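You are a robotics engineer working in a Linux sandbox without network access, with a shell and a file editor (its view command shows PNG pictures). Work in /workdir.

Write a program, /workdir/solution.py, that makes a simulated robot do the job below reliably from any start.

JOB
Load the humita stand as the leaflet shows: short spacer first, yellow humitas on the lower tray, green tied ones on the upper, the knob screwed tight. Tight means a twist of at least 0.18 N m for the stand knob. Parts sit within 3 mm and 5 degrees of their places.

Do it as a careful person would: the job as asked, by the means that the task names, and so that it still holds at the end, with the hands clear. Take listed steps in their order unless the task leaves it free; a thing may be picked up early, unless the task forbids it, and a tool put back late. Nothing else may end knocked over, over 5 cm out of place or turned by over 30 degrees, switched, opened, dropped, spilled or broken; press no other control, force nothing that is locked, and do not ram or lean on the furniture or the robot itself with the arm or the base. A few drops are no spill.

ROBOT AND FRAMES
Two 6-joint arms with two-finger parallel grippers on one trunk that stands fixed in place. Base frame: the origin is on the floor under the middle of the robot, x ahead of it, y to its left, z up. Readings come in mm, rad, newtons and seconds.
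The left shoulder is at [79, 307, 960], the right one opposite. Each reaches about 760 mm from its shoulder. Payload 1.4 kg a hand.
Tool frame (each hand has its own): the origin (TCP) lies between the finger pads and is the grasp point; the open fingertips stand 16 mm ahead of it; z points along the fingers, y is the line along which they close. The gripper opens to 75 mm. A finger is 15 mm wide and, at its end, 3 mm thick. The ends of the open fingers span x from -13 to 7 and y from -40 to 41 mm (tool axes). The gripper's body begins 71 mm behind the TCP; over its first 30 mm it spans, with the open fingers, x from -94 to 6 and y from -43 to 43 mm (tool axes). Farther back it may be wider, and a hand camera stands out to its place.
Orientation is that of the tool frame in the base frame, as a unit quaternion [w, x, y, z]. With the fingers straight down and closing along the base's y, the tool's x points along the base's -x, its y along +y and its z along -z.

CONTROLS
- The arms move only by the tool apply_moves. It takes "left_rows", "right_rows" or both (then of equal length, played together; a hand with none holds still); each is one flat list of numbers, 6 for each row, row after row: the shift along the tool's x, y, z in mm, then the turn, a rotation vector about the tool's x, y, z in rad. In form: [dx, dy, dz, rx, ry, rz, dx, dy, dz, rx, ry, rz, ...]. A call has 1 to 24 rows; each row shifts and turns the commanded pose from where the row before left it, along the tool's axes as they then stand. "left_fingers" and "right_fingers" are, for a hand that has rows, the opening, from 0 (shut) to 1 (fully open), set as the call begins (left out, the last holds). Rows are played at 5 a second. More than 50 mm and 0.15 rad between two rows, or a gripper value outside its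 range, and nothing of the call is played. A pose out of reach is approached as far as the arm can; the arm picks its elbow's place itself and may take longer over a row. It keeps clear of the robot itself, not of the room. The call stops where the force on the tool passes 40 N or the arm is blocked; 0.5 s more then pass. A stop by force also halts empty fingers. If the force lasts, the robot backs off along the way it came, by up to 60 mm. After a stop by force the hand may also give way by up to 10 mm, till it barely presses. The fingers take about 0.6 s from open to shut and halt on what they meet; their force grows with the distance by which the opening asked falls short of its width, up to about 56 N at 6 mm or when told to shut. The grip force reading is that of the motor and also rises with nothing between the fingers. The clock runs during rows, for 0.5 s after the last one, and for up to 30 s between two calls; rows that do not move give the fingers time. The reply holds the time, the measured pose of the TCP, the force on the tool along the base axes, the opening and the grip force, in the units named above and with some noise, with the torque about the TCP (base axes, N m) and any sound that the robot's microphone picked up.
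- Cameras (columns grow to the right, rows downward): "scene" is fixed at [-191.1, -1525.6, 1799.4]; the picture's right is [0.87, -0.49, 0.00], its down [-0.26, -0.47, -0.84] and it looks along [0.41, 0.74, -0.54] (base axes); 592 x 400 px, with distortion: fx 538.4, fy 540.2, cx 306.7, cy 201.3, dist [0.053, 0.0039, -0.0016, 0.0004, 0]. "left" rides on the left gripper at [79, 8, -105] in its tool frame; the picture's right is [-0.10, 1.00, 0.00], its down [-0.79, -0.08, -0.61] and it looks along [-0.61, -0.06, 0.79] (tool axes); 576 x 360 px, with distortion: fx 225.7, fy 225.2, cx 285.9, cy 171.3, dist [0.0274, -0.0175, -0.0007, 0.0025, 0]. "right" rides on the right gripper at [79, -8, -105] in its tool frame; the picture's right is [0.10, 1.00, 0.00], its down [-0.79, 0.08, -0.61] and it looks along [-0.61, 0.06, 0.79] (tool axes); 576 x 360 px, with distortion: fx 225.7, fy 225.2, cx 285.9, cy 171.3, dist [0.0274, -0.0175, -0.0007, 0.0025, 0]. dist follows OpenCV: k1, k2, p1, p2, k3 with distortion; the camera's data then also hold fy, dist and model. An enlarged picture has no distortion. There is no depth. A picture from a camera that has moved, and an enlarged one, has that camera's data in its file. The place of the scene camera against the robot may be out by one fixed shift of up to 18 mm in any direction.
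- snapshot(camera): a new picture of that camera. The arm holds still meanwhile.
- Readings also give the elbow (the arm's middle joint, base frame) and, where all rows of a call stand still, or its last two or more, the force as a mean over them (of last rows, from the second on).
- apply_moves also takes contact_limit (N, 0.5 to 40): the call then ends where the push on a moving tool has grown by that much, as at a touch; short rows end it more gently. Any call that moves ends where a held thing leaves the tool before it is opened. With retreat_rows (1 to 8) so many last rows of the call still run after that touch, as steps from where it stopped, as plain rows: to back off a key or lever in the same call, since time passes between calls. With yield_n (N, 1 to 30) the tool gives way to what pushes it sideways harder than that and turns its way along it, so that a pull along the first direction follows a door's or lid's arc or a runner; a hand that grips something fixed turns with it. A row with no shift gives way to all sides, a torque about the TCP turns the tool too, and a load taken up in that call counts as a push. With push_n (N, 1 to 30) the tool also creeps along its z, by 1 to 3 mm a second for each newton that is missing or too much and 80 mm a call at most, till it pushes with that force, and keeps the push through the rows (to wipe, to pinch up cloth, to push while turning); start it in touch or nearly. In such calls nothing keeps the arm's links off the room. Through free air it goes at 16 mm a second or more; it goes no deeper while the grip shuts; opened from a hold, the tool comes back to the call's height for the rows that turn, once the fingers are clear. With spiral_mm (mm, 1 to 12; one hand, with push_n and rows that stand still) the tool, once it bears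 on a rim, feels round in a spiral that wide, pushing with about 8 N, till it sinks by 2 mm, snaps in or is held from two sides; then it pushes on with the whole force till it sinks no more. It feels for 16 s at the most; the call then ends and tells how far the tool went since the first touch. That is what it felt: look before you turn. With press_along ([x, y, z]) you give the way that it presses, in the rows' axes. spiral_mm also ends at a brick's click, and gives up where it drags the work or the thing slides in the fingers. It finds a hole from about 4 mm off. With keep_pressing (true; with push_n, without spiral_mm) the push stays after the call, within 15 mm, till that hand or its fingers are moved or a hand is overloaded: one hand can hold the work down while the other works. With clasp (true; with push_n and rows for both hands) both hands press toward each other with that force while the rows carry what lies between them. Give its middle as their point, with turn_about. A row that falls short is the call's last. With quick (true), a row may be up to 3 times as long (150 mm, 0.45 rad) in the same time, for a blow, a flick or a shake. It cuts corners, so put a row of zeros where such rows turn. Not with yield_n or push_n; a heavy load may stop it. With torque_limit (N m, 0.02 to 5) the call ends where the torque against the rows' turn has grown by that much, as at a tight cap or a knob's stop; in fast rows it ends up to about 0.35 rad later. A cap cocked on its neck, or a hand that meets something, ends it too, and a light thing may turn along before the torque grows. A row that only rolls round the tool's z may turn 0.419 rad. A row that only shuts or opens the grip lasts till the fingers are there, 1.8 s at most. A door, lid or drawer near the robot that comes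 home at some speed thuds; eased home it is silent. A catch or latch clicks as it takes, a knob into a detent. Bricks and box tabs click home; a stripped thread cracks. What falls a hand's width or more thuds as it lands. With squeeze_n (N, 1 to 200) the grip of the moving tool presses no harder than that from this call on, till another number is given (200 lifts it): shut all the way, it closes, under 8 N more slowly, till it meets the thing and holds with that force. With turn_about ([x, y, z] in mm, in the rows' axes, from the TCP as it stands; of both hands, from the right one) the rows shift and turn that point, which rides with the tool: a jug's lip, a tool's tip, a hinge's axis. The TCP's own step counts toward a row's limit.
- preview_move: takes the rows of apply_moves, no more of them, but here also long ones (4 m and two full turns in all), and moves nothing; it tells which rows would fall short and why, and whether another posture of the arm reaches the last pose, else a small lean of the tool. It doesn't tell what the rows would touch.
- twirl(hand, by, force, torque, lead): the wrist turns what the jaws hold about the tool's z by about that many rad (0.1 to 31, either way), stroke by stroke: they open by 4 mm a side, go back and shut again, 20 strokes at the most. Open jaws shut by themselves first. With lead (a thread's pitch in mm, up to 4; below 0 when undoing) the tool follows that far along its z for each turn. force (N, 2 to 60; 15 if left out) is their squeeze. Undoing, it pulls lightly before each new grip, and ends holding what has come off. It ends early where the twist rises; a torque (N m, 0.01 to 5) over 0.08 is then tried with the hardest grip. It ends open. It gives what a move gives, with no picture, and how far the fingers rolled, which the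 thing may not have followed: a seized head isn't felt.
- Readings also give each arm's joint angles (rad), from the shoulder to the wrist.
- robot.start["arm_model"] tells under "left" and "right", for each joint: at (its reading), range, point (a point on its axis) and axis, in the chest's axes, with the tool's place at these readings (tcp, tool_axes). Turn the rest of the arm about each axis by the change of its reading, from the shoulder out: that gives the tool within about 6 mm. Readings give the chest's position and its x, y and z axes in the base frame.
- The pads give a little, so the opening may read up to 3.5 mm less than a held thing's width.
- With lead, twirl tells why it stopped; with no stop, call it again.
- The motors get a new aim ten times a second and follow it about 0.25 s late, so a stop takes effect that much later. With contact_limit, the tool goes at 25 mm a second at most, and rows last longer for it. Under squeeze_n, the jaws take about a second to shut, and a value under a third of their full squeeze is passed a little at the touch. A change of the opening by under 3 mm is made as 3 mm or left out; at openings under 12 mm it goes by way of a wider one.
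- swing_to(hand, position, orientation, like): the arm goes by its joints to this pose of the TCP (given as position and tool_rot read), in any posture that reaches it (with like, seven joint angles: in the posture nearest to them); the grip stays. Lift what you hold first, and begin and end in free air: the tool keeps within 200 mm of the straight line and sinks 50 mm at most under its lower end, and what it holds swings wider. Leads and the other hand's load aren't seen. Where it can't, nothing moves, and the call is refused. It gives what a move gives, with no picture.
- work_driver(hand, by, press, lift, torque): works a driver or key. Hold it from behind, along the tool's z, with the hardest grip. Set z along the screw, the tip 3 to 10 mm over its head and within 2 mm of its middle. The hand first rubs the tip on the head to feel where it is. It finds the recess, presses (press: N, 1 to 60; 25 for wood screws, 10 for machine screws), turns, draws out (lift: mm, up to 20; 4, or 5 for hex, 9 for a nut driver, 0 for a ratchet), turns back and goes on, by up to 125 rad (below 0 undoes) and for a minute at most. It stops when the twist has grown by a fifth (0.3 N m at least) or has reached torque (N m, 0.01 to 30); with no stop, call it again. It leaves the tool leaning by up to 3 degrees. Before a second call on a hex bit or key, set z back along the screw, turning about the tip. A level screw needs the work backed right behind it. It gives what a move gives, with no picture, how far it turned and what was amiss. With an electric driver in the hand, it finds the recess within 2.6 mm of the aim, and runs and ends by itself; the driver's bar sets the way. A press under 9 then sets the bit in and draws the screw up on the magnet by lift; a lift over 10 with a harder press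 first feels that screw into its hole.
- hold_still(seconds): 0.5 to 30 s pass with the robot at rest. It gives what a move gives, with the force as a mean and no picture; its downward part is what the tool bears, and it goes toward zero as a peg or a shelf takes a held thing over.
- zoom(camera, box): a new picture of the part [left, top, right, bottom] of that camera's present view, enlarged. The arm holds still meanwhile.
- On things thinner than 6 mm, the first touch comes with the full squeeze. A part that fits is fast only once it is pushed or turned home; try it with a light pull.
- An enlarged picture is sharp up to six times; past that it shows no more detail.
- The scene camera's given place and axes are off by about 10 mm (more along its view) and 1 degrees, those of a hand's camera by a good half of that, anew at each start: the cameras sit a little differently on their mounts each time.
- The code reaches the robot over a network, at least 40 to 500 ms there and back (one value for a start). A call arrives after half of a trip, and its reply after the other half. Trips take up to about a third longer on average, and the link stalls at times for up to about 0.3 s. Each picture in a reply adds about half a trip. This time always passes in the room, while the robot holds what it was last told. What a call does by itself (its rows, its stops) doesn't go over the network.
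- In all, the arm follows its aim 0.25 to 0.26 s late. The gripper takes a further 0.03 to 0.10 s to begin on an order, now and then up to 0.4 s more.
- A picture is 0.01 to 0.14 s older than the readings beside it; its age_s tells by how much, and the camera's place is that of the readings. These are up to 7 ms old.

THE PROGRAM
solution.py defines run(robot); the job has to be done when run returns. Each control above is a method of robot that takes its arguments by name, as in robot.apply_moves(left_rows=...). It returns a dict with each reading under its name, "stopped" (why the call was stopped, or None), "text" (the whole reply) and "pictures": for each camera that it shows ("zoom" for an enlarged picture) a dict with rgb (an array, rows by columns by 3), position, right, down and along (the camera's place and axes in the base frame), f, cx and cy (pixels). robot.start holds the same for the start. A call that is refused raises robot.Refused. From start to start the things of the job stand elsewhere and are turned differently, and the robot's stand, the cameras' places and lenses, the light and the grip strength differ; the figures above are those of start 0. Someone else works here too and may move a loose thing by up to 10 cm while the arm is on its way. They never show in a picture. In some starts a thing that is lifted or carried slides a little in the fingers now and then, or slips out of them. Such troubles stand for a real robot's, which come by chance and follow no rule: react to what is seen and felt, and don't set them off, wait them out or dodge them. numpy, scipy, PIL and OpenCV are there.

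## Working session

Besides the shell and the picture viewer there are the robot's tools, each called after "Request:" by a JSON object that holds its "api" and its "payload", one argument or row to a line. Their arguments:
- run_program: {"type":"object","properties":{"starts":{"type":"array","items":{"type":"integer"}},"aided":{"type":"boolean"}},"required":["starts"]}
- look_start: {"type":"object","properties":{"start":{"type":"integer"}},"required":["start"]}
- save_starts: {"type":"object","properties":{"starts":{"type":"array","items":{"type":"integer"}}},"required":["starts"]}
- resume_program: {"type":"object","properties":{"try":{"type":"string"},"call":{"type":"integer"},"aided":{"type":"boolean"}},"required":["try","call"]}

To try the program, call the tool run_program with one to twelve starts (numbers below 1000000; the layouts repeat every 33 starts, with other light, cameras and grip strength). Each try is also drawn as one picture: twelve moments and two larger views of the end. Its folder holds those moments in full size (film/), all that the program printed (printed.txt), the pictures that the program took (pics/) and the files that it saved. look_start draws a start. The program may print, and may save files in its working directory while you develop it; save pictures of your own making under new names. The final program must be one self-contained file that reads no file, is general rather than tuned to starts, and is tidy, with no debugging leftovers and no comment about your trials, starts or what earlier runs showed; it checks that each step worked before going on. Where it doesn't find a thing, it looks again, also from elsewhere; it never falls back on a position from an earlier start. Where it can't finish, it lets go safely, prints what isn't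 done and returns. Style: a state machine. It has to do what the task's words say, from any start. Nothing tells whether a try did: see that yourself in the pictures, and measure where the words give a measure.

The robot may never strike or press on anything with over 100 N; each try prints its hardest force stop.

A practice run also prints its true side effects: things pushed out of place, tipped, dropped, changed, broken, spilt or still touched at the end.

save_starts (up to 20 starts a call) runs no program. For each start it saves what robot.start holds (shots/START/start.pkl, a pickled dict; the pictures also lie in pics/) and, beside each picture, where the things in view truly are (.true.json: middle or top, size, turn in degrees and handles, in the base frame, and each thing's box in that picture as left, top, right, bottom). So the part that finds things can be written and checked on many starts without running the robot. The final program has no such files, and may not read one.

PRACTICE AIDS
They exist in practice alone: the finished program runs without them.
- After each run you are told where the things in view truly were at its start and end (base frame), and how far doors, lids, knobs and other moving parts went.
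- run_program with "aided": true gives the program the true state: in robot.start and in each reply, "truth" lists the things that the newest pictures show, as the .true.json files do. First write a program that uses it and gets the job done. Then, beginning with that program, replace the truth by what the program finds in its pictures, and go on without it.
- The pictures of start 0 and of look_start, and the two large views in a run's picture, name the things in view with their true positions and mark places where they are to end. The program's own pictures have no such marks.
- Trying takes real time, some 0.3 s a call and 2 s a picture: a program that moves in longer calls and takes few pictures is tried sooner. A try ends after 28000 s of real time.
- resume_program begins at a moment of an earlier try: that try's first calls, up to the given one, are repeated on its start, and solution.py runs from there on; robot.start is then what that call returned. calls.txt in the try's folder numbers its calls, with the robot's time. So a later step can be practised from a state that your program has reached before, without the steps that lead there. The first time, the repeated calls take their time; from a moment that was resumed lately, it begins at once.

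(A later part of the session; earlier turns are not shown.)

```bash
cd /workdir; cat src/p5*
```

```text
# ---------------------------------------------------------------- colours and outlines

def ramp(x, zero, one):
    return np.clip((x - zero) / (one - zero), 0, 1)


def log_colours(rgb):
    """Red and blue against green, and the green itself, as logarithms."""
    red, green, blue = np.moveaxis(np.log(cv2.GaussianBlur(rgb.astype('f4'), (0, 0), 0.7) + 4), -1, 0)
    return np.dstack([red - green, blue - green, green])


def table_colour(views):
    """Log colours of the table's teal top, which all other colours are measured against."""
    c = np.vstack([log_colours(v.rgb)[::3, ::3].reshape(-1, 3) for v in views])
    tealness = c[:, 1] - c[:, 0]
    return np.median(c[(tealness > 0.7 * np.percentile(tealness, 90)) & (c[:, 2] > 3.6)], 0)


def hand_mask(view):
    """Where the picture shows the hand itself, or something else that is known to bar the view."""
    body = np.c_[tuple(grid((-94, 8), (-47, 47), (-92, -58)))]
    hand = [apply(view.tool, p) for p in (finger_points(view.width, 1), finger_points(view.width, -1), body)]
    mask = np.zeros(view.rgb.shape[:2], 'u1')
    for points in hand + view.screens:
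        points = points[view.depth(points) > 5]
        if len(points):
            cv2.fillConvexPoly(mask, cv2.convexHull(view.project(points).astype('i4')), 1)
    return cv2.distanceTransform(1 - mask, cv2.DIST_L2, 3) < 0.024 * view.f


def layer(view, name):
    """How much each pixel looks like one material, 0 to 1; not a number where the hand is in the way."""
    if not view.layers:
        red, blue, light = np.moveaxis(log_colours(view.rgb) - view.arm.table_colour, -1, 0)
        hue = red + 0.3 * blue
        yellow = ramp(blue, -0.27, -0.43) * ramp(hue, 0.17, 0.26) * ramp(hue, 0.44, 0.37)
        green = ramp(blue, -0.17, -0.35) * ramp(hue, 0.27, 0.19)
        string = ramp(blue, -0.17, -0.28) * ramp(hue, 0.38, 0.32) * ramp(blue, -0.46, -0.38)
        wood = ramp(blue, -0.2, -0.32) * ramp(hue, 0.37, 0.44)
        plain = ramp(red + 0.5 * np.maximum(0, -0.8 - light), 0.12, 0.28)
        dark = plain * ramp(light, -0.3, -0.65) * ramp(blue, -0.35, -0.2)
        steel = plain * (1 - dark) * (1 - np.maximum(np.maximum(yellow, green), 0.6 * wood))
        layers = {'yellow humita': yellow, 'green humita': np.maximum(green, string), 'wood': wood,
                  'bare': (1 - plain) * ramp(blue, -0.3, -0.14), 'steel': steel, 'dark': dark,
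                  'black': (dark + plain * ramp(blue, -0.3, -0.15)) / 2}
        layers['covered'] = 1 - layers['bare']
        hand = hand_mask(view)
        view.layers = {key: np.where(hand, 255, image * 254 + 0.5).astype('u1') for key, image in layers.items()}
    return cv2.LUT(view.layers[name], np.r_[np.linspace(0, 1, 255), np.nan].astype('f4'))


def sample(view, image, points):
    uv = view.project(points).astype('f4')
    return cv2.remap(image, uv[..., 0], uv[..., 1], cv2.INTER_LINEAR, borderValue=np.nan)


def outline(view, cloud, count=70):
    """Points along the silhouette of a convex cloud, with outward normals across the line of sight."""
    uv = view.project(cloud)
    first = cv2.convexHull(uv.astype('f4'), returnPoints=False)[:, 0]
    second = np.roll(first, -1)
    length = norm(uv[second] - uv[first], axis=1)
    ends = np.cumsum(length)
    marks = (np.arange(count) + 0.5) / count * ends[-1]
    k = np.searchsorted(ends, marks)
    edge = cloud[second[k]] - cloud[first[k]]
    points = cloud[second[k]] - edge * ((ends[k] - marks) / length[k])[:, None]
    normals = np.cross(edge, points - view.eye)
    normals *= np.sign(((points - cloud.mean(0)) * normals).sum(1, keepdims=True))
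    return points, normals / (norm(normals, axis=1, keepdims=True) + 1e-9)


def find_edges(view, image, points, normals, reach):
    """Along each normal: where the image falls most steeply, and by how much (not a number if unseen)."""
    half = max(0.5, 1.3 * view.depth(points).mean() / view.f, reach / 8)
    along = np.arange(-reach - half, reach + half * 1.01, half / 3)
    profile = sample(view, image, points[:, None] + along[:, None] * normals[:, None])
    fall, along = profile[:, :-6] - profile[:, 6:], along[3:-3]
    seen = np.isfinite(fall[:, np.abs(along) < min(reach, 2.5) + half / 3]).all(1) & ~(profile > 0.7).all(1)
    fall = np.nan_to_num(fall)
    best = (fall * np.exp(-0.5 * (along / reach) ** 2)).argmax(1)
    share = np.maximum(fall, 0) ** 2 * (np.abs(along - along[best, None]) < 1.4 * half) + 1e-9
    return (share * along).sum(1) / share.sum(1), np.where(seen, fall[np.arange(len(best)), best], np.nan)


def fit_outline(views, parts, T, spread, reach=6.0, barriers=(), slack=0.35):
    """Move a model till its outlines lie on the pictures' edges.

    parts: (cloud in the model's frame, layer, +1 if that layer lies inside the outline, else -1).
    spread: how far the pose may be off, along and about the model's axes.
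    barriers: prisms that may stand before the model.
    Returns the pose, the share of the visible outline that an edge bears out, and the visible share."""
    start, x, spread = T, np.zeros(6), np.array(spread, float)
    for reach in np.maximum(reach * np.array([1, 0.8, 0.5, 0.3, 0.2, 0.2]), 3 * slack):
        rows, offsets, falls, doubts = [], [], [], []
        for view, (cloud, name, sign) in itertools.product(views, parts):
            points, normals = outline(view, apply(T, cloud))
            offset, fall = find_edges(view, layer(view, name), points, sign * normals, reach)
            local = normals @ T[:3, :3] * sign
            rows.append(np.c_[local, np.cross(apply(inv(T), points), local)])
            offsets.append(offset)
            falls.append(np.where(hidden(view.eye, points, barriers), np.nan, fall))
            doubts.append(np.hypot(slack, 0.002 * view.depth(points)))
        A, b, fall, doubt = (np.concatenate(v) for v in (rows, offsets, falls, doubts))
        strength, step = ramp(np.nan_to_num(fall), 0.12, 0.4), np.zeros(6)
        for width in reach * np.array([1, 0.6, 0.4, 0.3]):
            w = strength / (1 + ((b - A @ step) / np.maximum(width, 1.5 * doubt)) ** 2) ** 2 / doubt ** 2 / 6
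            step = np.linalg.solve(A.T @ (A * w[:, None]) + np.diag(spread ** -2), A.T @ (w * b) - x / spread ** 2)
        x += step
        T = start @ pose(x[:3], x[3:])
    seen = np.isfinite(fall)
    good = (strength > 0.3) & (np.abs(b - A @ step) < 2.5 * doubt)
    return T, good.sum() / max(seen.sum(), 1), seen.mean()


def slab(*levels):
    """Cloud of rounded rectangles, each given by half length, half width, corner radius and height."""
    a = deg(np.arange(0, 91, 22.5))
    return np.array([(sx * (l - r + r * np.cos(t)), sy * (w - r + r * np.sin(t)), z)
                     for l, w, r, z in levels for sx in (1, -1) for sy in (1, -1) for t in a])


# What each kind of thing shows to a camera.
HUMITA_SHAPE = slab((42.2, 13.5, 8, 0), (44.9, 17.1, 6.4, 1.5), (45, 19.9, 6.1, 4), (44.4, 22, 9, 8),
                    (43.4, 21, 5.5, 13), (40.8, 21.2, 12.6, 18), (35.8, 18.4, 13.7, 22), (16.7, 3.7, 3.7, 25))
OUTLINES = {'foot': [(ring(69.8, 9.5, 96), 'covered', 1)],
            'tray': [(ring(118, 8, 96), 'covered', 1)],
            'board': [(slab((160, 52.5, 1, 0), (160, 52.5, 1, 6)), 'wood', 1)],
            'knob': [(np.vstack([ring(17.6, 17), ring(17.6, 30), ring(15, 33)]), 'black', 1),
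                     (np.vstack([ring(10.7, 0), ring(10.7, 17)]), 'black', 1)],
            'short spacer': [(ring(12.2, 22), 'steel', 1), (ring(7.6, 22), 'steel', -1)],
            'long spacer': [(ring(12.2, 36), 'steel', 1), (ring(7.6, 36), 'steel', -1)],
            'yellow humita': [(HUMITA_SHAPE, 'yellow humita', 1)],
            'green humita': [(HUMITA_SHAPE, 'green humita', 1)]}
# Seen from above at a height: bands of distance from the footprint's edge, their layer and their weight.
LOOKS = {'foot': (9, [(-70, -4, 'covered', 1), (5, 18, 'covered', -1), (-70, -4, 'wood', -0.3)]),
         'tray': (5, [(-119, -6, 'steel', 1), (6, 24, 'steel', -0.5), (6, 24, 'covered', -0.5)]),
         'board': (6, [(-14, -2, 'wood', 1.4), (3, 14, 'wood', -1.4)]),
         'knob': (26, [(-18, -3, 'dark', 1), (8, 16, 'dark', -1)]),
         'short spacer': (22, [(-4, 0, 'steel', 1.3), (-12, -6, 'steel', -0.5), (3, 10, 'steel', -0.9)]),
         'long spacer': (36, [(-4, 0, 'steel', 1.3), (-12, -6, 'steel', -0.5), (3, 10, 'steel', -0.9)]),
         'yellow humita': (15, [(-22, -3, 'yellow humita', 1), (5, 12, 'yellow humita', -0.8)]),
         'green humita': (15, [(-22, -3, 'green humita', 1), (5, 12, 'green humita', -0.8)])}
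# What the likeness from above and the borne-out share of the outline come to at least, where it differs from most.
LEAST_MERIT = {'board': 0.7, 'foot': 1.0, 'knob': 1.2}


class TopView:
    """Several pictures merged into maps of a part of the table, or of a tray's floor."""

    def __init__(self, views, low, high, cell=2.0, floor=TABLE):
        self.views, self.cell, self.floor, self.maps, self.fits = views, cell, floor, {}, {}
        self.xs, self.ys = np.arange(low[0], high[0], cell), np.arange(low[1], high[1], cell)
        self.points = np.stack(np.meshgrid(self.xs, self.ys), -1).astype('f4')

    def map(self, name, height):
        if (name, height) not in self.maps:
            points = np.dstack([self.points, np.full(self.points.shape[:2], self.floor + height, 'f4')])
            total, weights = 0, 1e-4
            for view in self.views:
                values = sample(view, layer(view, name), points)
                weight = np.isfinite(values) * view.sharpness(points) ** 2
                total, weights = total + np.nan_to_num(values) * weight, weights + weight
            self.maps[name, height] = (total / weights).astype('f4')
        return self.maps[name, height]

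    def likeness(self, kind):
        """For each cell: how much it looks like the middle of such a thing, and at which yaw."""
        if kind not in self.fits:
            (a, b, r, _), (height, bands) = SHAPES[kind][0], LOOKS[kind]
            cells = int((np.hypot(a, b) + r + 24) / self.cell)
            offsets = np.stack(np.meshgrid(*[np.arange(-cells, cells + 1) * self.cell] * 2), -1)
            best, yaws = np.zeros((2,) + self.points.shape[:2], 'f4')
            for yaw in deg(np.arange(70, 111, 2) if kind == 'board' else np.arange(0, 180, 10) if a else [0]):
                away = side_gaps(offsets, [(0, 0, yaw, a, b, r)])
                kernels = {}
                for inner, outer, name, weight in bands:
                    band = (away >= inner) & (away <= outer)
                    kernels[name] = kernels.get(name, 0) + weight * band / band.sum()
                score = sum(cv2.filter2D(self.map(name, height), -1, kernel, borderType=cv2.BORDER_CONSTANT)
                            for name, kernel in kernels.items())
                yaws[score > best], best = yaw, np.maximum(score, best)
            self.fits[kind] = best, yaws
        return self.fits[kind]

    def candidates(self, kind, allowed, count):
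        """Likely places of such a thing, the best first: (x, y, yaw, likeness)."""
        score, yaw = self.likeness(kind)
        score, places = score * allowed, []
        while len(places) < count and score.max() > 0.2:
            at = np.unravel_index(score.argmax(), score.shape)
            places.append(tuple(map(float, (*self.points[at], yaw[at], score[at]))))
            score = score * (side_gaps(self.points, [places[-1][:3] + SHAPES[kind][0]]) > 6)
        return places

    def is_free(self, xy):
        """Whether the bare table or a board shows at a place."""
        near = norm(self.points - xy, axis=-1) < 12
        return not near.any() or (self.map('bare', 0) + self.map('wood', 6))[near].mean() > 0.4

    def table_outline(self):
        """Corners of the table top, as far as it is seen."""
        bare = cv2.morphologyEx((self.map('bare', 0) > 0.8).astype('u1'), cv2.MORPH_OPEN, np.ones((7, 7)))
        _, labels, stats, _ = cv2.connectedComponentsWithStats(bare)
        largest = 1 + stats[1:, cv2.CC_STAT_AREA].argmax()
        return cv2.approxPolyDP(cv2.convexHull(self.points[labels == largest]), 5, True)[:, 0].astype(float)


def best_views(views, thing, count):
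    """The pictures that show a thing most sharply."""
    points = apply(thing.pose, thing.rim(min(thing.height, 25)))[None]
    merits = [np.isfinite(sample(v, layer(v, 'bare'), points)).mean() ** 3 * v.sharpness(points).mean()
              for v in views]
    return [views[k] for k in np.argsort(merits)[::-1][:count] if merits[k] > 0.25 * max(merits)]


def measure(world, views, kind, T, reach=7.0):
    """Pose of a thing that rests on something near pose T, and how well the pictures bear it out."""
    for reach in (reach, 3.0):
        z, tipped = world.support(kind, T)
        T = upright(*T[:2, 3], z, yaw_of(T))
        spread = [10, 10, 1.2 if tipped else 0.5, 0.15 if tipped else 0.01, 0.06 if tipped else 0.01,
                  0.3 if SHAPES[kind][0][0] else 1e-4]
        T, borne_out, visible = fit_outline(views, OUTLINES[kind], T, spread, reach, world.barriers(T))
    return T, borne_out * min(1, visible / 0.3)


def is_overturned(world, views, humita):
    """Whether pictures from two sides bear out a humita's shape better with its flat side up than down."""
    merits = []
    for shape in (HUMITA_SHAPE, HUMITA_SHAPE * (1, 1, -1) + humita.height * UP):
        T = upright(*humita.xy, world.support(humita.kind, humita.pose)[0] + 1, yaw_of(humita.pose))
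        for reach in (7.0, 5.0, 3.0):
            T, borne_out, _ = fit_outline(views, [(shape, humita.kind, 1)], T, [5, 5, 0.3, 0.15, 0.15, 0.1], reach,
                                          world.barriers(T))
        merits.append(borne_out)
    return merits[1] > max(merits[0] + 0.02, 0.85)


def find_things(world, top, kind, lenience=0.0):
    """Things of one kind that the world doesn't hold yet, as many as may be left."""
    count, least = COUNTS[kind] - len(world.of(kind)), LEAST_MERIT.get(kind, 1.42) - lenience
    solid = [t.prisms()[0] for t in world.things if t.kind != 'board' and t.pose[2, 3] > top.floor - 3]
    allowed = side_gaps(top.points, solid + BODY_PRISMS) > 8
    if top.floor == TABLE:
        allowed &= world.inside_table(top.points) > 0
    else:
        allowed &= norm(top.points - world.top_tray().xy, axis=-1) < 112
    likely, found = [], []
    for x, y, yaw, likeness in top.candidates(kind, allowed, count + 3) if count else ():
        guess = upright(x, y, top.floor, yaw)
        views = best_views(top.views, Thing(kind, guess), 4)
        if views and likeness + 1 > least:
            T, borne_out = measure(world, views, kind, guess)
            likely.append((likeness + borne_out, Thing(kind, T)))
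    beside = [t for t in world.of(*SMALL) if abs(t.pose[2, 3] - top.floor) < 12]
    for merit, thing in sorted(likely, key=lambda entry: -entry[0]):
        inner = apply(thing.pose, np.vstack([thing.rim(grow=-6), thing.rim() / 2]))
        if merit > least and side_gaps(inner, [t.prisms()[0] for t in beside + found]).min() > 0:
            found.append(thing)
    return found[:count]


# ---------------------------------------------------------------- the rod, and the spacers on it

ROD_SQUARE = 128.0


def rod_edges(eye, lowest):
    """Edges of the rod above a height that show from an eye in the foot's frame, as pairs of ends."""
    bearing = heading(eye)
    edges = [apply(spin(2, bearing), [(0, y, max(131, lowest + 2)), (0, y, 144)]) for y in (-4, 4)]
    tip, collar = ring(3, ROD_TOP, 16), apply(spin(2, bearing - np.pi / 2), ring(4, 144, 16)[1:8])
    edges += list(zip(tip, np.roll(tip, 1, 0))) + list(zip(collar, collar[1:]))
    for face in spin(2, np.arange(4) * np.pi / 2) if lowest < ROD_SQUARE else ():
        x, y, z = apply(inv(face), eye)
        lines = [[(5, 5, ROD_SQUARE), (5, 5, lowest)], [(5, 5, ROD_SQUARE), (4, 4, 130)]] if max(x, y) > 5 else []
        if 2 * x + z - ROD_SQUARE > 0.2 * norm([x, y]):
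            lines += [[(5, -5, ROD_SQUARE), (5, 5, ROD_SQUARE)], [(4, -4, 130), (4, 4, 130)]]
        edges += [apply(face, line) for line in lines]
    return np.array(edges)


def spacer_edges(eye, height):
    """Edges of a spacer that show from an eye in its frame: its flanks and both rims of its top."""
    edges = [[(0, y, 2), (0, y, height)] for y in (-12, 12)]
    for rim in (ring(12, height, 24), ring(7.5, height, 24)):
        edges += [(a, b) for a, b in zip(rim, np.roll(rim, 1, 0)) if a[0] > 0 or min(abs(a[1]), abs(b[1])) > 5]
    return apply(spin(2, heading(eye)), edges)


def match_edges(views, T, edges, yaws=np.zeros(1), reach=4.0):
    """Pose of a small model near T, trying the given changes of yaw, and how clearly its edges showed.

    edges(eye) gives the model's edges as pairs of ends, for an eye in the model's frame."""
    model = edges(apply(inv(T), views[0].eye))
    cell, half, middle = 0.125, 36.0, apply(T, (0, 0, (model[..., 2].min() + model[..., 2].max()) / 2))
    axis, span = np.arange(-half, half, cell), int(reach / cell)
    scores, planes = [], []
    for view in views:
        plane = shift(*middle - view.eye) @ view.camera
        image = view.flatten(np.log(view.rgb.astype('f4') + 10), plane, axis, axis, (np.nan,) * 3)
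        dx, dy = (cv2.Sobel(cv2.GaussianBlur(image, (0, 0), 1.4), cv2.CV_32F, *order) for order in ((1, 0), (0, 1)))
        maps = []
        for a in np.arange(12) * np.pi / 12:
            across = norm(dy * np.cos(a) - dx * np.sin(a), axis=2) - norm(dx * np.cos(a) + dy * np.sin(a), axis=2)
            maps.append(np.nan_to_num(across / (np.abs(across) + 0.3)))
        votes = np.zeros((len(yaws), 2 * span + 1, 2 * span + 1), 'f4')
        for k, F in enumerate(T @ spin(2, yaws)):
            ends = view.project(apply(F, edges(apply(inv(F), view.eye)))) - view.project(middle)
            for a, b in np.clip(ends * view.depth(middle) / view.f, reach + 1 - half, half - reach - 1):
                count = int(norm(b - a) / 0.6) + 1
                edge = maps[int(round(heading(b - a) / np.pi * 12)) % 12]
                for x, y in np.round((a + np.outer(np.arange(count) + 0.5, b - a) / count + half) / cell).astype(int):
                    votes[k] += (edge[y - span:y + span + 1, x - span:x + span + 1] - 0.1) * norm(b - a) / count
        scores.append(votes)
        planes.append(plane)
    total = sum(votes.max((1, 2)) for votes in scores)
    best = total.argmax()
    rows, offsets = [UP / 0.4, (0.1, 0, 0), (0, 0.1, 0)], [0, 0, 0]
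    for votes, plane, view in zip(scores, planes, views):
        y, x = np.unravel_index(votes[best].argmax(), votes[best].shape)
        ray = (middle - view.eye) / view.depth(middle)
        for k, offset in enumerate(((x - span) * cell, (y - span) * cell)):
            rows.append((plane[:3, k] - plane[:3, 2] * (ray @ plane[:3, k])) / 0.3)
            offsets.append(offset / 0.3)
    near = np.maximum(total - 0.9 * total[best], 0) * (np.abs(wrap(yaws - yaws[best], np.pi / 2)) < deg(8)) + 1e-9
    yaw = yaws[best] + np.average(wrap(yaws - yaws[best], np.pi / 2), weights=near)
    move = np.linalg.lstsq(np.array(rows), offsets, rcond=None)[0]
    return shift(*move) @ T @ spin(2, yaw), total[best] / len(views) / norm(np.diff(model, axis=1), axis=2).sum()
```

```bash
cd /workdir; sed -n 1,260p src/p6*
```

```text
# ---------------------------------------------------------------- planning

# Width between the fingers, height of their lowest corner, squeeze, weight, preferred tilt.
Grip = collections.namedtuple('Grip', 'width corner squeeze weight tilt')
GRIPS = {'foot': Grip(10, 96, 60, 9.5, 40), 'tray': Grip(27, 9, 60, 3.1, 42),
         'short spacer': Grip(24, 5, 30, 0.4, 42), 'long spacer': Grip(24, 13, 30, 0.6, 25),
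         'knob': Grip(35, 15, 30, 0.3, 25),
         'yellow humita': Grip(44, 7.5, 4.5, 0.8, 10), 'green humita': Grip(44, 7.5, 4.5, 0.8, 10)}
# The leaflet's order, with the height at which each part sits on the stand.
STEPS = [('short spacer', 14.0), ('tray', 36.0), ('yellow humita', 36.0 + TRAY_FLOOR), ('long spacer', 66.0),
         ('tray', 102.0), ('green humita', 102.0 + TRAY_FLOOR), ('knob', 132.0)]
OVER_FENCES = 13.0      # height of the fingers' lowest corner for a thing on a tray
THREAD_PITCH, THREAD_LENGTH = 1.25, 7.5
KNOB_FACE = deg(36)     # from one flat of the knob's head to the next
NEVER = 1000.0
TRAYS_APART = 252.0     # from here on, one tray can pass another
Transfer = collections.namedtuple('Transfer', 'cost arm thing grasp target')
Sweep = collections.namedtuple('Sweep', 'cost arm thing target path')


def level(T):
    return upright(T[0, 3], T[1, 3], T[2, 3], yaw_of(T))


def turns(kind):
    """The turns about the vertical that leave such a thing looking the same."""
    count = 2 if kind in HUMITAS else 4 if kind in ('foot', 'tray') else 24
    return spin(2, np.arange(count) * 2 * np.pi / count)


def lean(grasp):
    """How far the fingers lean from the vertical of the thing that they hold."""
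    return np.arctan2(-grasp[..., 2, 0], -grasp[..., 2, 2])


def lane(a, b, radius):
    """The prism that a disc sweeps on its way between two places."""
    return (*(a + b) / 2, heading(b - a), norm(b - a) / 2, 0, radius, 0)


def over_rod(seat):
    """The pose at which a part that is to sit here waits above the rod's tip."""
    return shift(z=TABLE + ROD_TOP + 7 - seat[..., 2, 3]) @ seat


def release_pose(kind, seat, grasp):
    """How far a part can be lowered on the rod before the rod's tip nears the hand's body."""
    tilt = lean(grasp)
    free = (64 - 5 * np.abs(np.sin(tilt))) / np.maximum(np.cos(tilt), 0.1)
    pinch = grasp[..., 2, :3] @ PINCH + grasp[..., 2, 3]
    return shift(z=np.maximum(0, TABLE + ROD_TOP - free - pinch - seat[..., 2, 3])) @ seat


def reach_cost(arm, T):
    """How awkward tool poses are for an arm."""
    q = arm.cal.joints(T)
    room = np.delete(np.minimum(q - Q_MIN, Q_MAX - q), 2, -1).min(-1)
    elbow, body = q[..., 2], body_gap(arm.side, q)
    return (np.maximum(0, 1.0 - elbow) ** 2 * 4 + np.maximum(0, Q_MIN[2] + 0.05 - elbow) * 25
            + np.maximum(0, 0.2 - room) ** 2 * 15 + 0.15 * q[..., 4] ** 2 + 0.05 * q[..., 5] ** 2
            + np.maximum(0, 25 - body) ** 2 / 200
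            + NEVER * ((room < 0.02) | (elbow < 0.38) | (elbow > Q_MAX[2] - 0.1) | (body < 8)))


def crowding_cost(world, arm, T, opening):
    """How near the arm comes to other things, at these tool poses and on its way down to them."""
    spheres = arm_spheres(arm.side, T, opening)
    flat = [TABLE_PRISM] + [t.prisms()[0] for t in world.of('board', 'tray', 'foot')]
    flat = [p for p in flat if p[6] < max(T[..., 2, 3].min(), TABLE + 12)]
    tall = [p for p in world.prisms() if p not in flat + BODY_PRISMS]
    ends = (hand_spheres(arm.side, opening)[:, 2] > -15).nonzero()[0]
    tips, rest = sphere_gap(spheres[..., ends, :], flat), sphere_gap(np.delete(spheres, ends, -2), flat)
    others = np.minimum(sphere_gap(spheres, tall), rest)
    return np.maximum(0, 14 - others) ** 2 / 60 + NEVER * ((others < world.margin) | (tips < 0.5))


def openings(kind):
    """Openings for taking a thing: the usual one and a close one."""
    return GRIPS[kind].width + 20, GRIPS[kind].width + 9


def grasp_of(kind, azimuth, tilt):
    """The tool's pose in a thing's frame, with the fingers' lowest corner at the height that suits the thing."""
    height = GRIPS[kind].corner + 7 * np.cos(tilt) + np.where(tilt > 0, 8, -12) * np.sin(tilt)
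    return shift(z=height) @ pointing(azimuth, tilt) @ shift(*-PINCH)


def grasps(world, arm, thing):
    """The grasps by which an arm can take a thing from where it is, with their costs."""
    if thing.grasp is not None:
        held = [thing.grasp] if arm.held is thing else []
        return np.reshape(held, (-1, 4, 4)), np.zeros(len(held))
    grip, frame = GRIPS[thing.kind], level(thing.pose)
    count = 2 if thing.kind in HUMITAS else 24
    azimuth, tilt, extra = grid(np.arange(count) * 2 * np.pi / count,
                                deg(np.arange(-20, 71 if thing.kind == 'foot' else 61, 5)),
                                [0, 3.5] if thing.on_table else [max(0, OVER_FENCES - grip.corner)])
    options = shift(z=extra) @ grasp_of(thing.kind, azimuth, tilt)
    cost = reach_cost(arm, frame @ options) + ((tilt - deg(grip.tilt)) / deg(35)) ** 2 * 0.5 + 0.15 * extra
    for T in arm.failures:
        apart = inv(T) @ frame @ options
        cost += 1.5 * ((norm(apart[:, :3, 3], axis=1) < 20) & (norm(turn_of(apart), axis=1) < deg(13)))
    if thing.kind == 'foot':
        cost += 0.8 * np.abs(wrap(azimuth, np.pi / 2))
    options, cost = options[cost < NEVER], cost[cost < NEVER]
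    if len(cost):
        others = world.changed([thing])
        wide, close = (crowding_cost(others, arm, frame @ options, opening) for opening in openings(thing.kind))
        cost += np.minimum(wide, close + 0.7)
    return options[cost < NEVER], cost[cost < NEVER]


def best_placing(world, arm, thing, options, cost, targets, on_rod=False):
    """The cheapest of these grasps together with one of the target poses, or None."""
    targets = (np.reshape(targets, (-1, 1, 4, 4)) @ turns(thing.kind)).reshape(-1, 4, 4)
    which, where = grid(np.arange(len(options)), np.arange(len(targets)))
    toward = (targets[where, :3, :3] @ options[which, :3, 1:2])[..., 0]
    ahead = np.cross(targets[where, :3, 3] - shoulder(arm.side), toward)[:, 2] > -150
    which, where = which[ahead], where[ahead]
    if not len(which):
        return None
    low = high = targets[where]
    if on_rod:
        low, high = release_pose(thing.kind, low, options[which]), over_rod(low)
    else:
        high = shift(z=15) @ low
    cost = cost[which] + np.maximum(reach_cost(arm, low @ options[which]), reach_cost(arm, high @ options[which]))
    order = np.argsort(cost)[:150]
    order = order[cost[order] < NEVER]
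    if not len(order):
        return None
    stack = [t for t in world.of('foot', 'tray', *SPACERS) if on_rod and norm(t.xy - targets[0, :2, 3]) < 10]
    cost = cost[order] + crowding_cost(world.changed([thing] + stack), arm,
                                       shift(z=4) @ low[order] @ options[which[order]], openings(thing.kind)[1])
    best = order[cost.argmin()]
    return Transfer(cost.min(), arm, thing, options[which[best]], targets[where[best]]) if cost.min() < NEVER else None


def widest_turn(world, arm, centre, grasp):
    """The longest clockwise turn that an arm can give the knob with this grasp, as its first and last yaw."""
    yaws = deg(np.arange(360, -360, -4.0))
    poses = centre @ spin(2, yaws) @ grasp
    q = arm.cal.joints(poses)
    room = np.delete(np.minimum(q - Q_MIN, Q_MAX - q), 2, -1).min(-1)
    good = ((room > 0.1) & (q[:, 2] > 0.7) & (body_gap(arm.side, q) > 20)
            & (world.clearance(arm, poses, 56, without=world.of('knob', 'foot')) > 8))
    run = max((list(run) for ok, run in itertools.groupby(range(len(yaws)), good.__getitem__) if ok),
              key=len, default=[len(yaws) // 2])
    return yaws[run[0]], yaws[run[-1]]


def knob_strokes(world, arms, centre):
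    """The arm and grasp that turn the knob best, the yaw at which a stroke begins, and how far it goes."""
    options = []
    for arm, tilt in itertools.product(arms, np.arange(5, 51, 5)):
        grasp = grasp_of('knob', 0.0, deg(tilt))
        first, last = widest_turn(world, arm, centre, grasp)
        stroke = min(4, (first - last + 0.01) // KNOB_FACE) * KNOB_FACE
        merit = stroke + 0.1 * min(first - last - stroke, 0.7) - 0.006 * abs(tilt - GRIPS['knob'].tilt)
        options.append((merit, arm, grasp, (first + last + stroke) / 2, stroke))
    best = max(options, key=lambda option: option[0])
    if not best[-1]:
        raise Trouble('no arm can turn the knob')
    return best[1:]


def grasp_cost(world, arms, thing):
    return min(grasps(world, arm, thing)[1].min(initial=NEVER) for arm in arms)


def best_grasp(world, arms, thing):
    """The arm and grasp that take a thing most easily, or None."""
    holds = [(cost, arm, grasp) for arm in arms for grasp, cost in zip(*grasps(world, arm, thing))]
    return min(holds, key=lambda hold: hold[0])[1:] if holds else None


def cheapest(transfers):
    return min(filter(None, transfers), key=lambda t: t.cost, default=None)


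def direct(world, arms, thing, targets, on_rod=False):
    """The best way to bring a thing to one of the targets in one go, or None."""
    return cheapest(best_placing(world, arm, thing, *grasps(world, arm, thing), targets, on_rod) for arm in arms)


def free_places(world, thing, keep_out):
    """Poses at which a thing could be put down, with the room round each."""
    yaws = deg(np.arange(0, 180, 15)) if thing.kind in HUMITAS else [0.0]
    x, y, yaw = grid(np.arange(200, world.back, 15.0), np.arange(-660, 661, 15.0), yaws)
    near = np.hypot(x - 60, np.abs(y) - 300)
    keep = (near > 230) & (near < 640) & (world.inside_table(np.c_[x, y]) > 30)
    places = upright(x[keep], y[keep], TABLE, yaw[keep])
    rim = apply(places, thing.rim()[::2])
    solid = [p for t in world.things if t is not thing and t.kind != 'board' for p in t.prisms()[:1]]
    room = np.minimum(side_gaps(rim, solid + keep_out).min(1), world.inside_table(rim).min(1) + 5)
    room = np.minimum(room, side_gaps(places[:, :2, 3], solid + keep_out))
    boards = side_gaps(rim, [b.prisms()[0] for b in world.of('board')] + BODY_PRISMS)
    on_board = boards.max(1) < (2 if thing.kind in HUMITAS else -5)
    places[on_board, 2, 3] += 6
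    if thing.kind in SPACERS:       # they mirror the wood, and hardly show on it
        room[on_board] = np.minimum(room[on_board], 15)
    good = (room > 14) & (on_board | (boards.min(1) > 7))
    return places[good], room[good]


def set_aside(world, arms, thing, keep_out, onward):
    """The best way to put a thing down elsewhere; onward(thing) is the cost of going on from there."""
    places, room = free_places(world, thing, keep_out)
    holds = {arm: grasps(world, arm, thing) for arm in arms}
    found = []
    for first, second in itertools.product([arm for arm in arms if len(holds[arm][1])], arms):
        guess = np.maximum(0, 35 - room) / 15 + norm(places[:, :2, 3] - thing.xy, axis=1) / 500
        for arm in (first, second):
            way = places[:, :2, 3] - shoulder(arm.side)[:2]
            askew = wrap(yaw_of(places) - heading(way), np.pi) * (thing.kind in HUMITAS)
            guess += np.maximum(0, norm(way, axis=1) + 70 * askew ** 2 - 480) ** 2 / 6000 + 0.2 * askew ** 2
        for _ in range(6):
            if not len(guess) or guess.min() > 12:
                break
            k = guess.argmin()
            transfer = best_placing(world, first, thing, *holds[first], places[k])
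            if transfer:
                cost = transfer.cost + max(0, 35 - room[k]) / 15 + norm(places[k, :2, 3] - thing.xy) / 500
                found.append(transfer._replace(cost=cost + onward(Thing(thing.kind, transfer.target))))
            guess[norm(places[:, :2, 3] - places[k, :2, 3], axis=1) < 40] = NEVER
    best = cheapest(found)
    return best if best and best.cost < NEVER else None


def overturning(world, arms, humita, keep_out):
    """The best way to take a humita aslant and stand it on its end, leaning so that it falls on its other side."""
    places, room = free_places(world, humita, keep_out)
    cramped = np.maximum(0, 45 - room) + np.maximum(0, [remoteness(T[:2, 3]) - 520 for T in places]) / 3
    places = places[np.argsort(cramped)[:1500:3], None] @ turns(humita.kind)
    found = []
    for arm in arms:
        options, cost = grasps(world, arm, humita)
        for pitch in (115, 110, 105):
            steep = lean(options) > deg(pitch - 56)
            on_end = shift(x=-35, z=53) @ spin(1, deg(pitch)) @ shift(z=-humita.height / 2)
            found.append(best_placing(world, arm, humita, options[steep], cost[steep] + (115 - pitch) / 4,
                                      places @ on_end))
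    return cheapest(found)


def remoteness(xy):
    return min(norm(xy - shoulder(side)[:2]) for side in SIGN)


def sweep(world, arm, thing, sense, tilt, roll):
    """How the lower finger of the open, rolled hand can push a far round thing sideways and ever more inward.

    A nearly level hand reaches farthest, but it has to push higher up, where the thing tips more easily."""
    xy, path, turn, centre, flat = thing.xy, [], 0.0, shoulder(arm.side), tilt > deg(80)
    hand = (shift(y=-12 * sense, z=16 if flat else 10) @ pointing(0, tilt) @ spin(2, sense * roll)
            @ shift(-7, 38.5 * sense, -16))
    solid = [t.prisms()[0] for t in world.things if t is not thing]
    run_up = shift(*centre) @ spin(2, -0.02 * sense) @ shift(*-centre)
```

```bash
cd /workdir; sed -n 261,500p src/p6*
```

```text
    while remoteness(xy) > 670 and len(path) < 25 and (not path or side_gaps(xy, solid) > 36):
        turns = np.clip(turn + deg(np.arange(5 if path else 25, -3, -0.5)), 0, deg(35))
        frames = upright(*xy, TABLE, heading(xy - centre[:2]) + sense * turns)
        poses = frames @ shift(x=np.minimum(1.5 + 23 * turns, 9)) @ hand
        good = (arm.cal.joints(poses)[:, 2] > 0.42) & (world.clearance(arm, poses, 75, [thing]) > 6)
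        if not path:
            good &= world.clearance(arm, run_up @ poses, 75, [thing]) > 6
        if not good.any():
            break
        k = good.argmax()
        path += [poses[k]] if path else [run_up @ poses[k], poses[k]]
        turn, xy = turns[k], xy + 6 * sense * frames[k, :2, 1]
    return Sweep(DETOUR + flat + (remoteness(xy) - 664) / 20, arm, thing, upright(*xy, TABLE), np.array(path))


def best_sweep(world, arms, thing, least):
    """The sweep that brings a thing nearest, or None if none gains the least distance that is asked."""
    sweeps = (sweep(world, arm, thing, *way) for arm in arms
              for way in itertools.product((1, -1), deg([64, 70, 76, 82]), deg([55, 70, 80])))
    return cheapest(s for s in sweeps if remoteness(s.target[:2, 3]) < remoteness(thing.xy) - least)


DETOUR = 3.0        # what one more transfer is worth
LEEWAY = 8.0        # by how much a thing may be nearer to the stand than was measured


class Plan:
    """Chooses each next transfer for a stand that is to be loaded at a given spot."""

    def __init__(self, world, arms, spot):
        self.world, self.arms, self.spot = world, arms, spot

    def step(self):
        """The index of the leaflet's step that is due; one past the last when all parts are on."""
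        needed = collections.Counter()
        for k, (kind, _) in enumerate(STEPS):
            needed[kind] += 4 if kind in HUMITAS else 1
            if sum(t.fitted for t in self.world.of(kind)) < needed[kind]:
                return k
        return len(STEPS)

    def due(self):
        """The kind of part that is to go on next, or None."""
        return STEPS[self.step()][0] if self.step() < len(STEPS) else None

    def targets(self, kind):
        """The free places on the stand for the next thing of this kind."""
        trays = sorted((t for t in self.world.of('tray') if t.fitted), key=lambda t: t.pose[2, 3])
        height = [z for k, z in STEPS if k == kind][len(trays) if kind == 'tray' else 0]
        if kind not in HUMITAS:
            return np.array([self.spot @ shift(z=height)])
        tier = HUMITAS.index(kind)
        tray = level(trays[tier].pose) if tier < len(trays) else self.spot @ shift(z=height - TRAY_FLOOR)
        return np.array([T for T in tray @ POCKETS
                         if all(norm(t.xy - T[:2, 3]) > 30 for t in self.world.of(kind) if t.fitted)])

    def world_for(self, kind):
        """The world with as much of the stand as will be there when such a thing is due."""
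        stand = [Thing('foot', self.spot)]
        if kind not in ('short spacer', 'tray'):
            stand.append(Thing('tray', self.spot @ shift(z=116 if kind in ('green humita', 'knob') else 52)))
        return self.world.changed(self.world.on_stand(), stand)

    def keep_out(self, kind):
        """Where such a thing may not lie: at the stand's spot, and on the foot's way there."""
        return [(*self.spot[:2, 3], 0, 0, 0, 85 if kind == 'short spacer' else 125, 0)] + [
            lane(foot.xy, self.spot[:2, 3], 80) for foot in self.world.loose('foot')]

    def onward(self, thing, source):
        """The cost of taking a thing from its place to the stand, when its turn has come."""
        holds = [(arm, *grasps(self.world_for(thing.kind).changed([source]), arm, thing)) for arm in self.arms]
        costs = []
        for target in self.targets(thing.kind):
            transfer = cheapest(best_placing(World(back=self.world.back), arm, thing, options, cost, target,
                                             thing.kind not in HUMITAS) for arm, options, cost in holds)
            costs.append(transfer.cost if transfer else NEVER)
        if any(len(cost) for _, _, cost in holds) and min(costs) >= NEVER:
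            return 3 * DETOUR
        return min(costs)

    def aside(self, thing, keep_out=(), helps=lambda moved: True):
        return set_aside(self.world, self.arms, thing, self.keep_out(thing.kind) + list(keep_out),
                         lambda moved: self.onward(moved, thing) if helps(moved) else NEVER)

    def hampered(self, thing, leeway):
        """Whether a thing would be much harder to take with the loaded stand at its spot, or by a leeway nearer."""
        others, way = self.world.loose(*SMALL), np.r_[thing.xy - self.spot[:2, 3], 0]
        nearer = Plan(self.world, self.arms, shift(*way * leeway / norm(way)) @ self.spot)
        then, now = (grasp_cost(world.changed(others), self.arms, thing)
                     for world in (nearer.world_for(thing.kind), self.world))
        return then > now + 2 * DETOUR

    def in_the_way(self, leeway=0.0):
        """Things on the table that lie where the stand will be, or that could not be taken once it is there."""
        return sorted((t for t in self.world.loose(*SMALL) if t.on_table and (
            side_gaps(apply(t.pose, t.rim()), self.keep_out(t.kind)).min() < 5 or self.hampered(t, leeway))),
            key=lambda t: t.xy[0])

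    def clearing(self, things, helps=lambda moved: True):
        """A way to set one of these things aside, or None."""
        return next(filter(None, (self.aside(t, helps=helps) for t in things)), None)

    def within_reach(self, thing, without=(), plus=()):
        return grasp_cost(self.world.changed(without, plus), self.arms, thing) < NEVER

    def too_far(self):
        """The spacers and the knob, as far as no hand gets to them with some reach to spare."""
        return [t for t in self.world.loose(*SPACERS, 'knob')
                if remoteness(t.xy) > 680 and grasp_cost(World(back=self.world.back), self.arms, t) > DETOUR]

    def unblock(self, things):
        """Set aside a neighbour that keeps the hand from one of these things."""
        for thing in things:
            neighbours = [t for t in self.world.loose(*SMALL) if t is not thing and norm(t.xy - thing.xy) < 260]
            if self.within_reach(thing) or not self.within_reach(thing, neighbours):
                continue
            for group in itertools.chain(*(itertools.combinations(neighbours, count) for count in (1, 2))):
                if self.within_reach(thing, group):
                    transfer = cheapest(self.aside(t, [(*thing.xy, 0, 0, 0, 200, 0)],
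                                                   lambda moved: self.within_reach(thing, group, [moved]))
                                        for t in group)
                    if transfer:
                        return transfer
        raise Cramped('no way to move the ' + things[0].kind)

    def bring(self, things, targets):
        """The next transfer that brings one of these things to a target, and whether it gets there."""
        kind = things[0].kind
        on_rod = kind not in HUMITAS
        best = cheapest(direct(self.world, self.arms, t, targets, on_rod) for t in things)
        if best and best.cost < 2 * DETOUR:
            return best, True

        def onward(thing, source):
            transfer = direct(self.world.changed([source]), self.arms, thing, targets, on_rod)
            return transfer.cost if transfer else NEVER

        relay = cheapest(set_aside(self.world, self.arms, t, self.keep_out(kind), lambda moved: onward(moved, t))
                         for t in things)
        if best and (not relay or best.cost < relay.cost + DETOUR):
            return best, True
        return relay or self.unblock(things), False

    def placing_foot(self):
        """The next transfer toward having the foot at its spot, and whether it is that last one."""
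        things = self.in_the_way()
        if things:
            return self.clearing(things) or self.unblock(things), False
        foot, = self.world.of('foot')
        transfer = direct(self.world, self.arms, foot, self.spot)
        return (transfer, True) if transfer else (self.unblock([foot]), False)

    def loading(self):
        """The next transfer toward the leaflet's step that is due, and whether it ends on the stand."""
        kind = self.due()
        targets, things = self.targets(kind), self.world.loose(kind)
        for thing in self.world.loose(*SMALL):
            if not thing.on_table and thing.kind == kind:
                return self.bring([thing], targets[norm(targets[:, :2, 3] - thing.xy, axis=1).argmin()])
            if not thing.on_table:
                return self.aside(thing) or self.unblock([thing]), False
        if not things:
            raise Trouble('cannot find the ' + kind)
        away = [min(norm(T[:3, 3] - shoulder(arm.side)) for arm in self.arms) for T in targets]
        if kind == 'tray':
            beneath = [t for t in things if norm(t.xy - self.spot[:2, 3]) < TRAYS_APART]
            barring = [min(things, key=lambda t: norm(t.xy - far.xy)) for far in self.too_far()]
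            things = beneath or barring or things
        return self.bring(things, targets[np.argmax(away)])

    def next(self):
        """What is to be done next, and whether a part gets to its place by that."""
        drawing = cheapest(best_sweep(self.world, self.arms, t, 25 if self.due() == 'short spacer' != t.kind else 6)
                           for t in self.too_far())
        errand = drawing or self.due() == 'tray' and self.clearing(self.in_the_way(LEEWAY),
                                                                    lambda moved: not self.hampered(moved, 2 * LEEWAY))
        if errand:
            return errand, False
        return self.placing_foot() if self.world.loose('foot') else self.loading()


def rehearse(world, arms, spot, limit):
    """The cost of the whole job with the stand at this spot, as far as it stays under a limit."""
    world = world.changed(world.things, map(copy.copy, world.things))
    plan, total = Plan(world, arms, spot), 0.0
    if not world.loose('foot'):
        world.move_stand(spot)
    try:
        while total < limit and plan.due():
            transfer, arrives = plan.next()
            transfer.thing.pose, transfer.thing.fitted = transfer.target, arrives
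            total += transfer.cost + DETOUR
    except Trouble:
        pass
    return NEVER - plan.step() if plan.due() else total


def stand_spots(world, arms):
    """Spots for the stand, the most promising first."""
    x, y = grid(np.arange(250, world.back, 8.0), np.arange(-640, 641, 8.0))
    xy = np.c_[x, y]
    away = np.array([norm(xy - shoulder(arm.side)[:2], axis=1) for arm in arms])
    trays = np.sort(np.array([norm(xy - t.xy, axis=1) for t in world.of('tray')]), 0)
    good = (world.inside_table(xy) > 80) & (trays[0] > 205) & (trays[1] > 255) & (away.min(0) < 600)
    xy, away = xy[good], away[:, good]
    ways = np.linspace(xy, world.of('foot')[0].xy, 12, endpoint=False)
    good = side_gaps(ways, [t.prisms()[0] for t in world.of('board', 'tray')]).min(0) > 78
    xy, away, ways = xy[good], away[:, good], ways[:, good]
    guess = (np.maximum(0, away.min(0) - 440) ** 2 + np.maximum(0, 400 - away.min(0)) ** 2) / 900
    for thing in world.of(*SMALL, 'tray'):
        far = np.array([norm(thing.xy - shoulder(arm.side)[:2]) for arm in arms])[:, None]
        limits = (580, 540) if thing.kind in HUMITAS else (700, 630)
        relayed = ((far > limits[0]) | (away > limits[1])).all(0)
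        apart = side_gaps(ways, thing.prisms()[:1])
        blocking = ((apart[0] < 130) | (apart.min(0) < 85)) & (thing.kind != 'tray')
        guess += (relayed | blocking) * DETOUR * (4 if thing.kind == 'tray' else 1.5)
    for thing in Plan(world, arms, None).too_far():
        lanes = [lane(shoulder(side)[:2], thing.xy, 0) for side in SIGN]
        guess += np.maximum(0, 110 - side_gaps(xy, [min(lanes, key=lambda prism: prism[3])])) / 3
    while len(guess) and guess.min() < NEVER:
        k = guess.argmin()
        bearings = np.array([heading(xy[k] - shoulder(arm.side)[:2]) for arm in arms])
        share = np.exp(-np.maximum(0, away[:, k] - away[:, k].min()) / 60)
        yield upright(*xy[k], TABLE, np.angle((share * np.exp(4j * bearings)).sum()) / 4 + np.pi / 4)
        guess[norm(xy - xy[k], axis=1) < 45] = NEVER


def choose_spot(world, arms):
    best, least = None, NEVER + 1
    for count, spot in enumerate(itertools.islice(stand_spots(world, arms), 12)):
        if count > 3 and least < NEVER / 2:
            break
        cost = rehearse(world, arms, spot, min(least, 130))
        if cost < least:
            best, least = spot, cost
    if best is None:
        raise Trouble('no room for the stand')
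    return best
```

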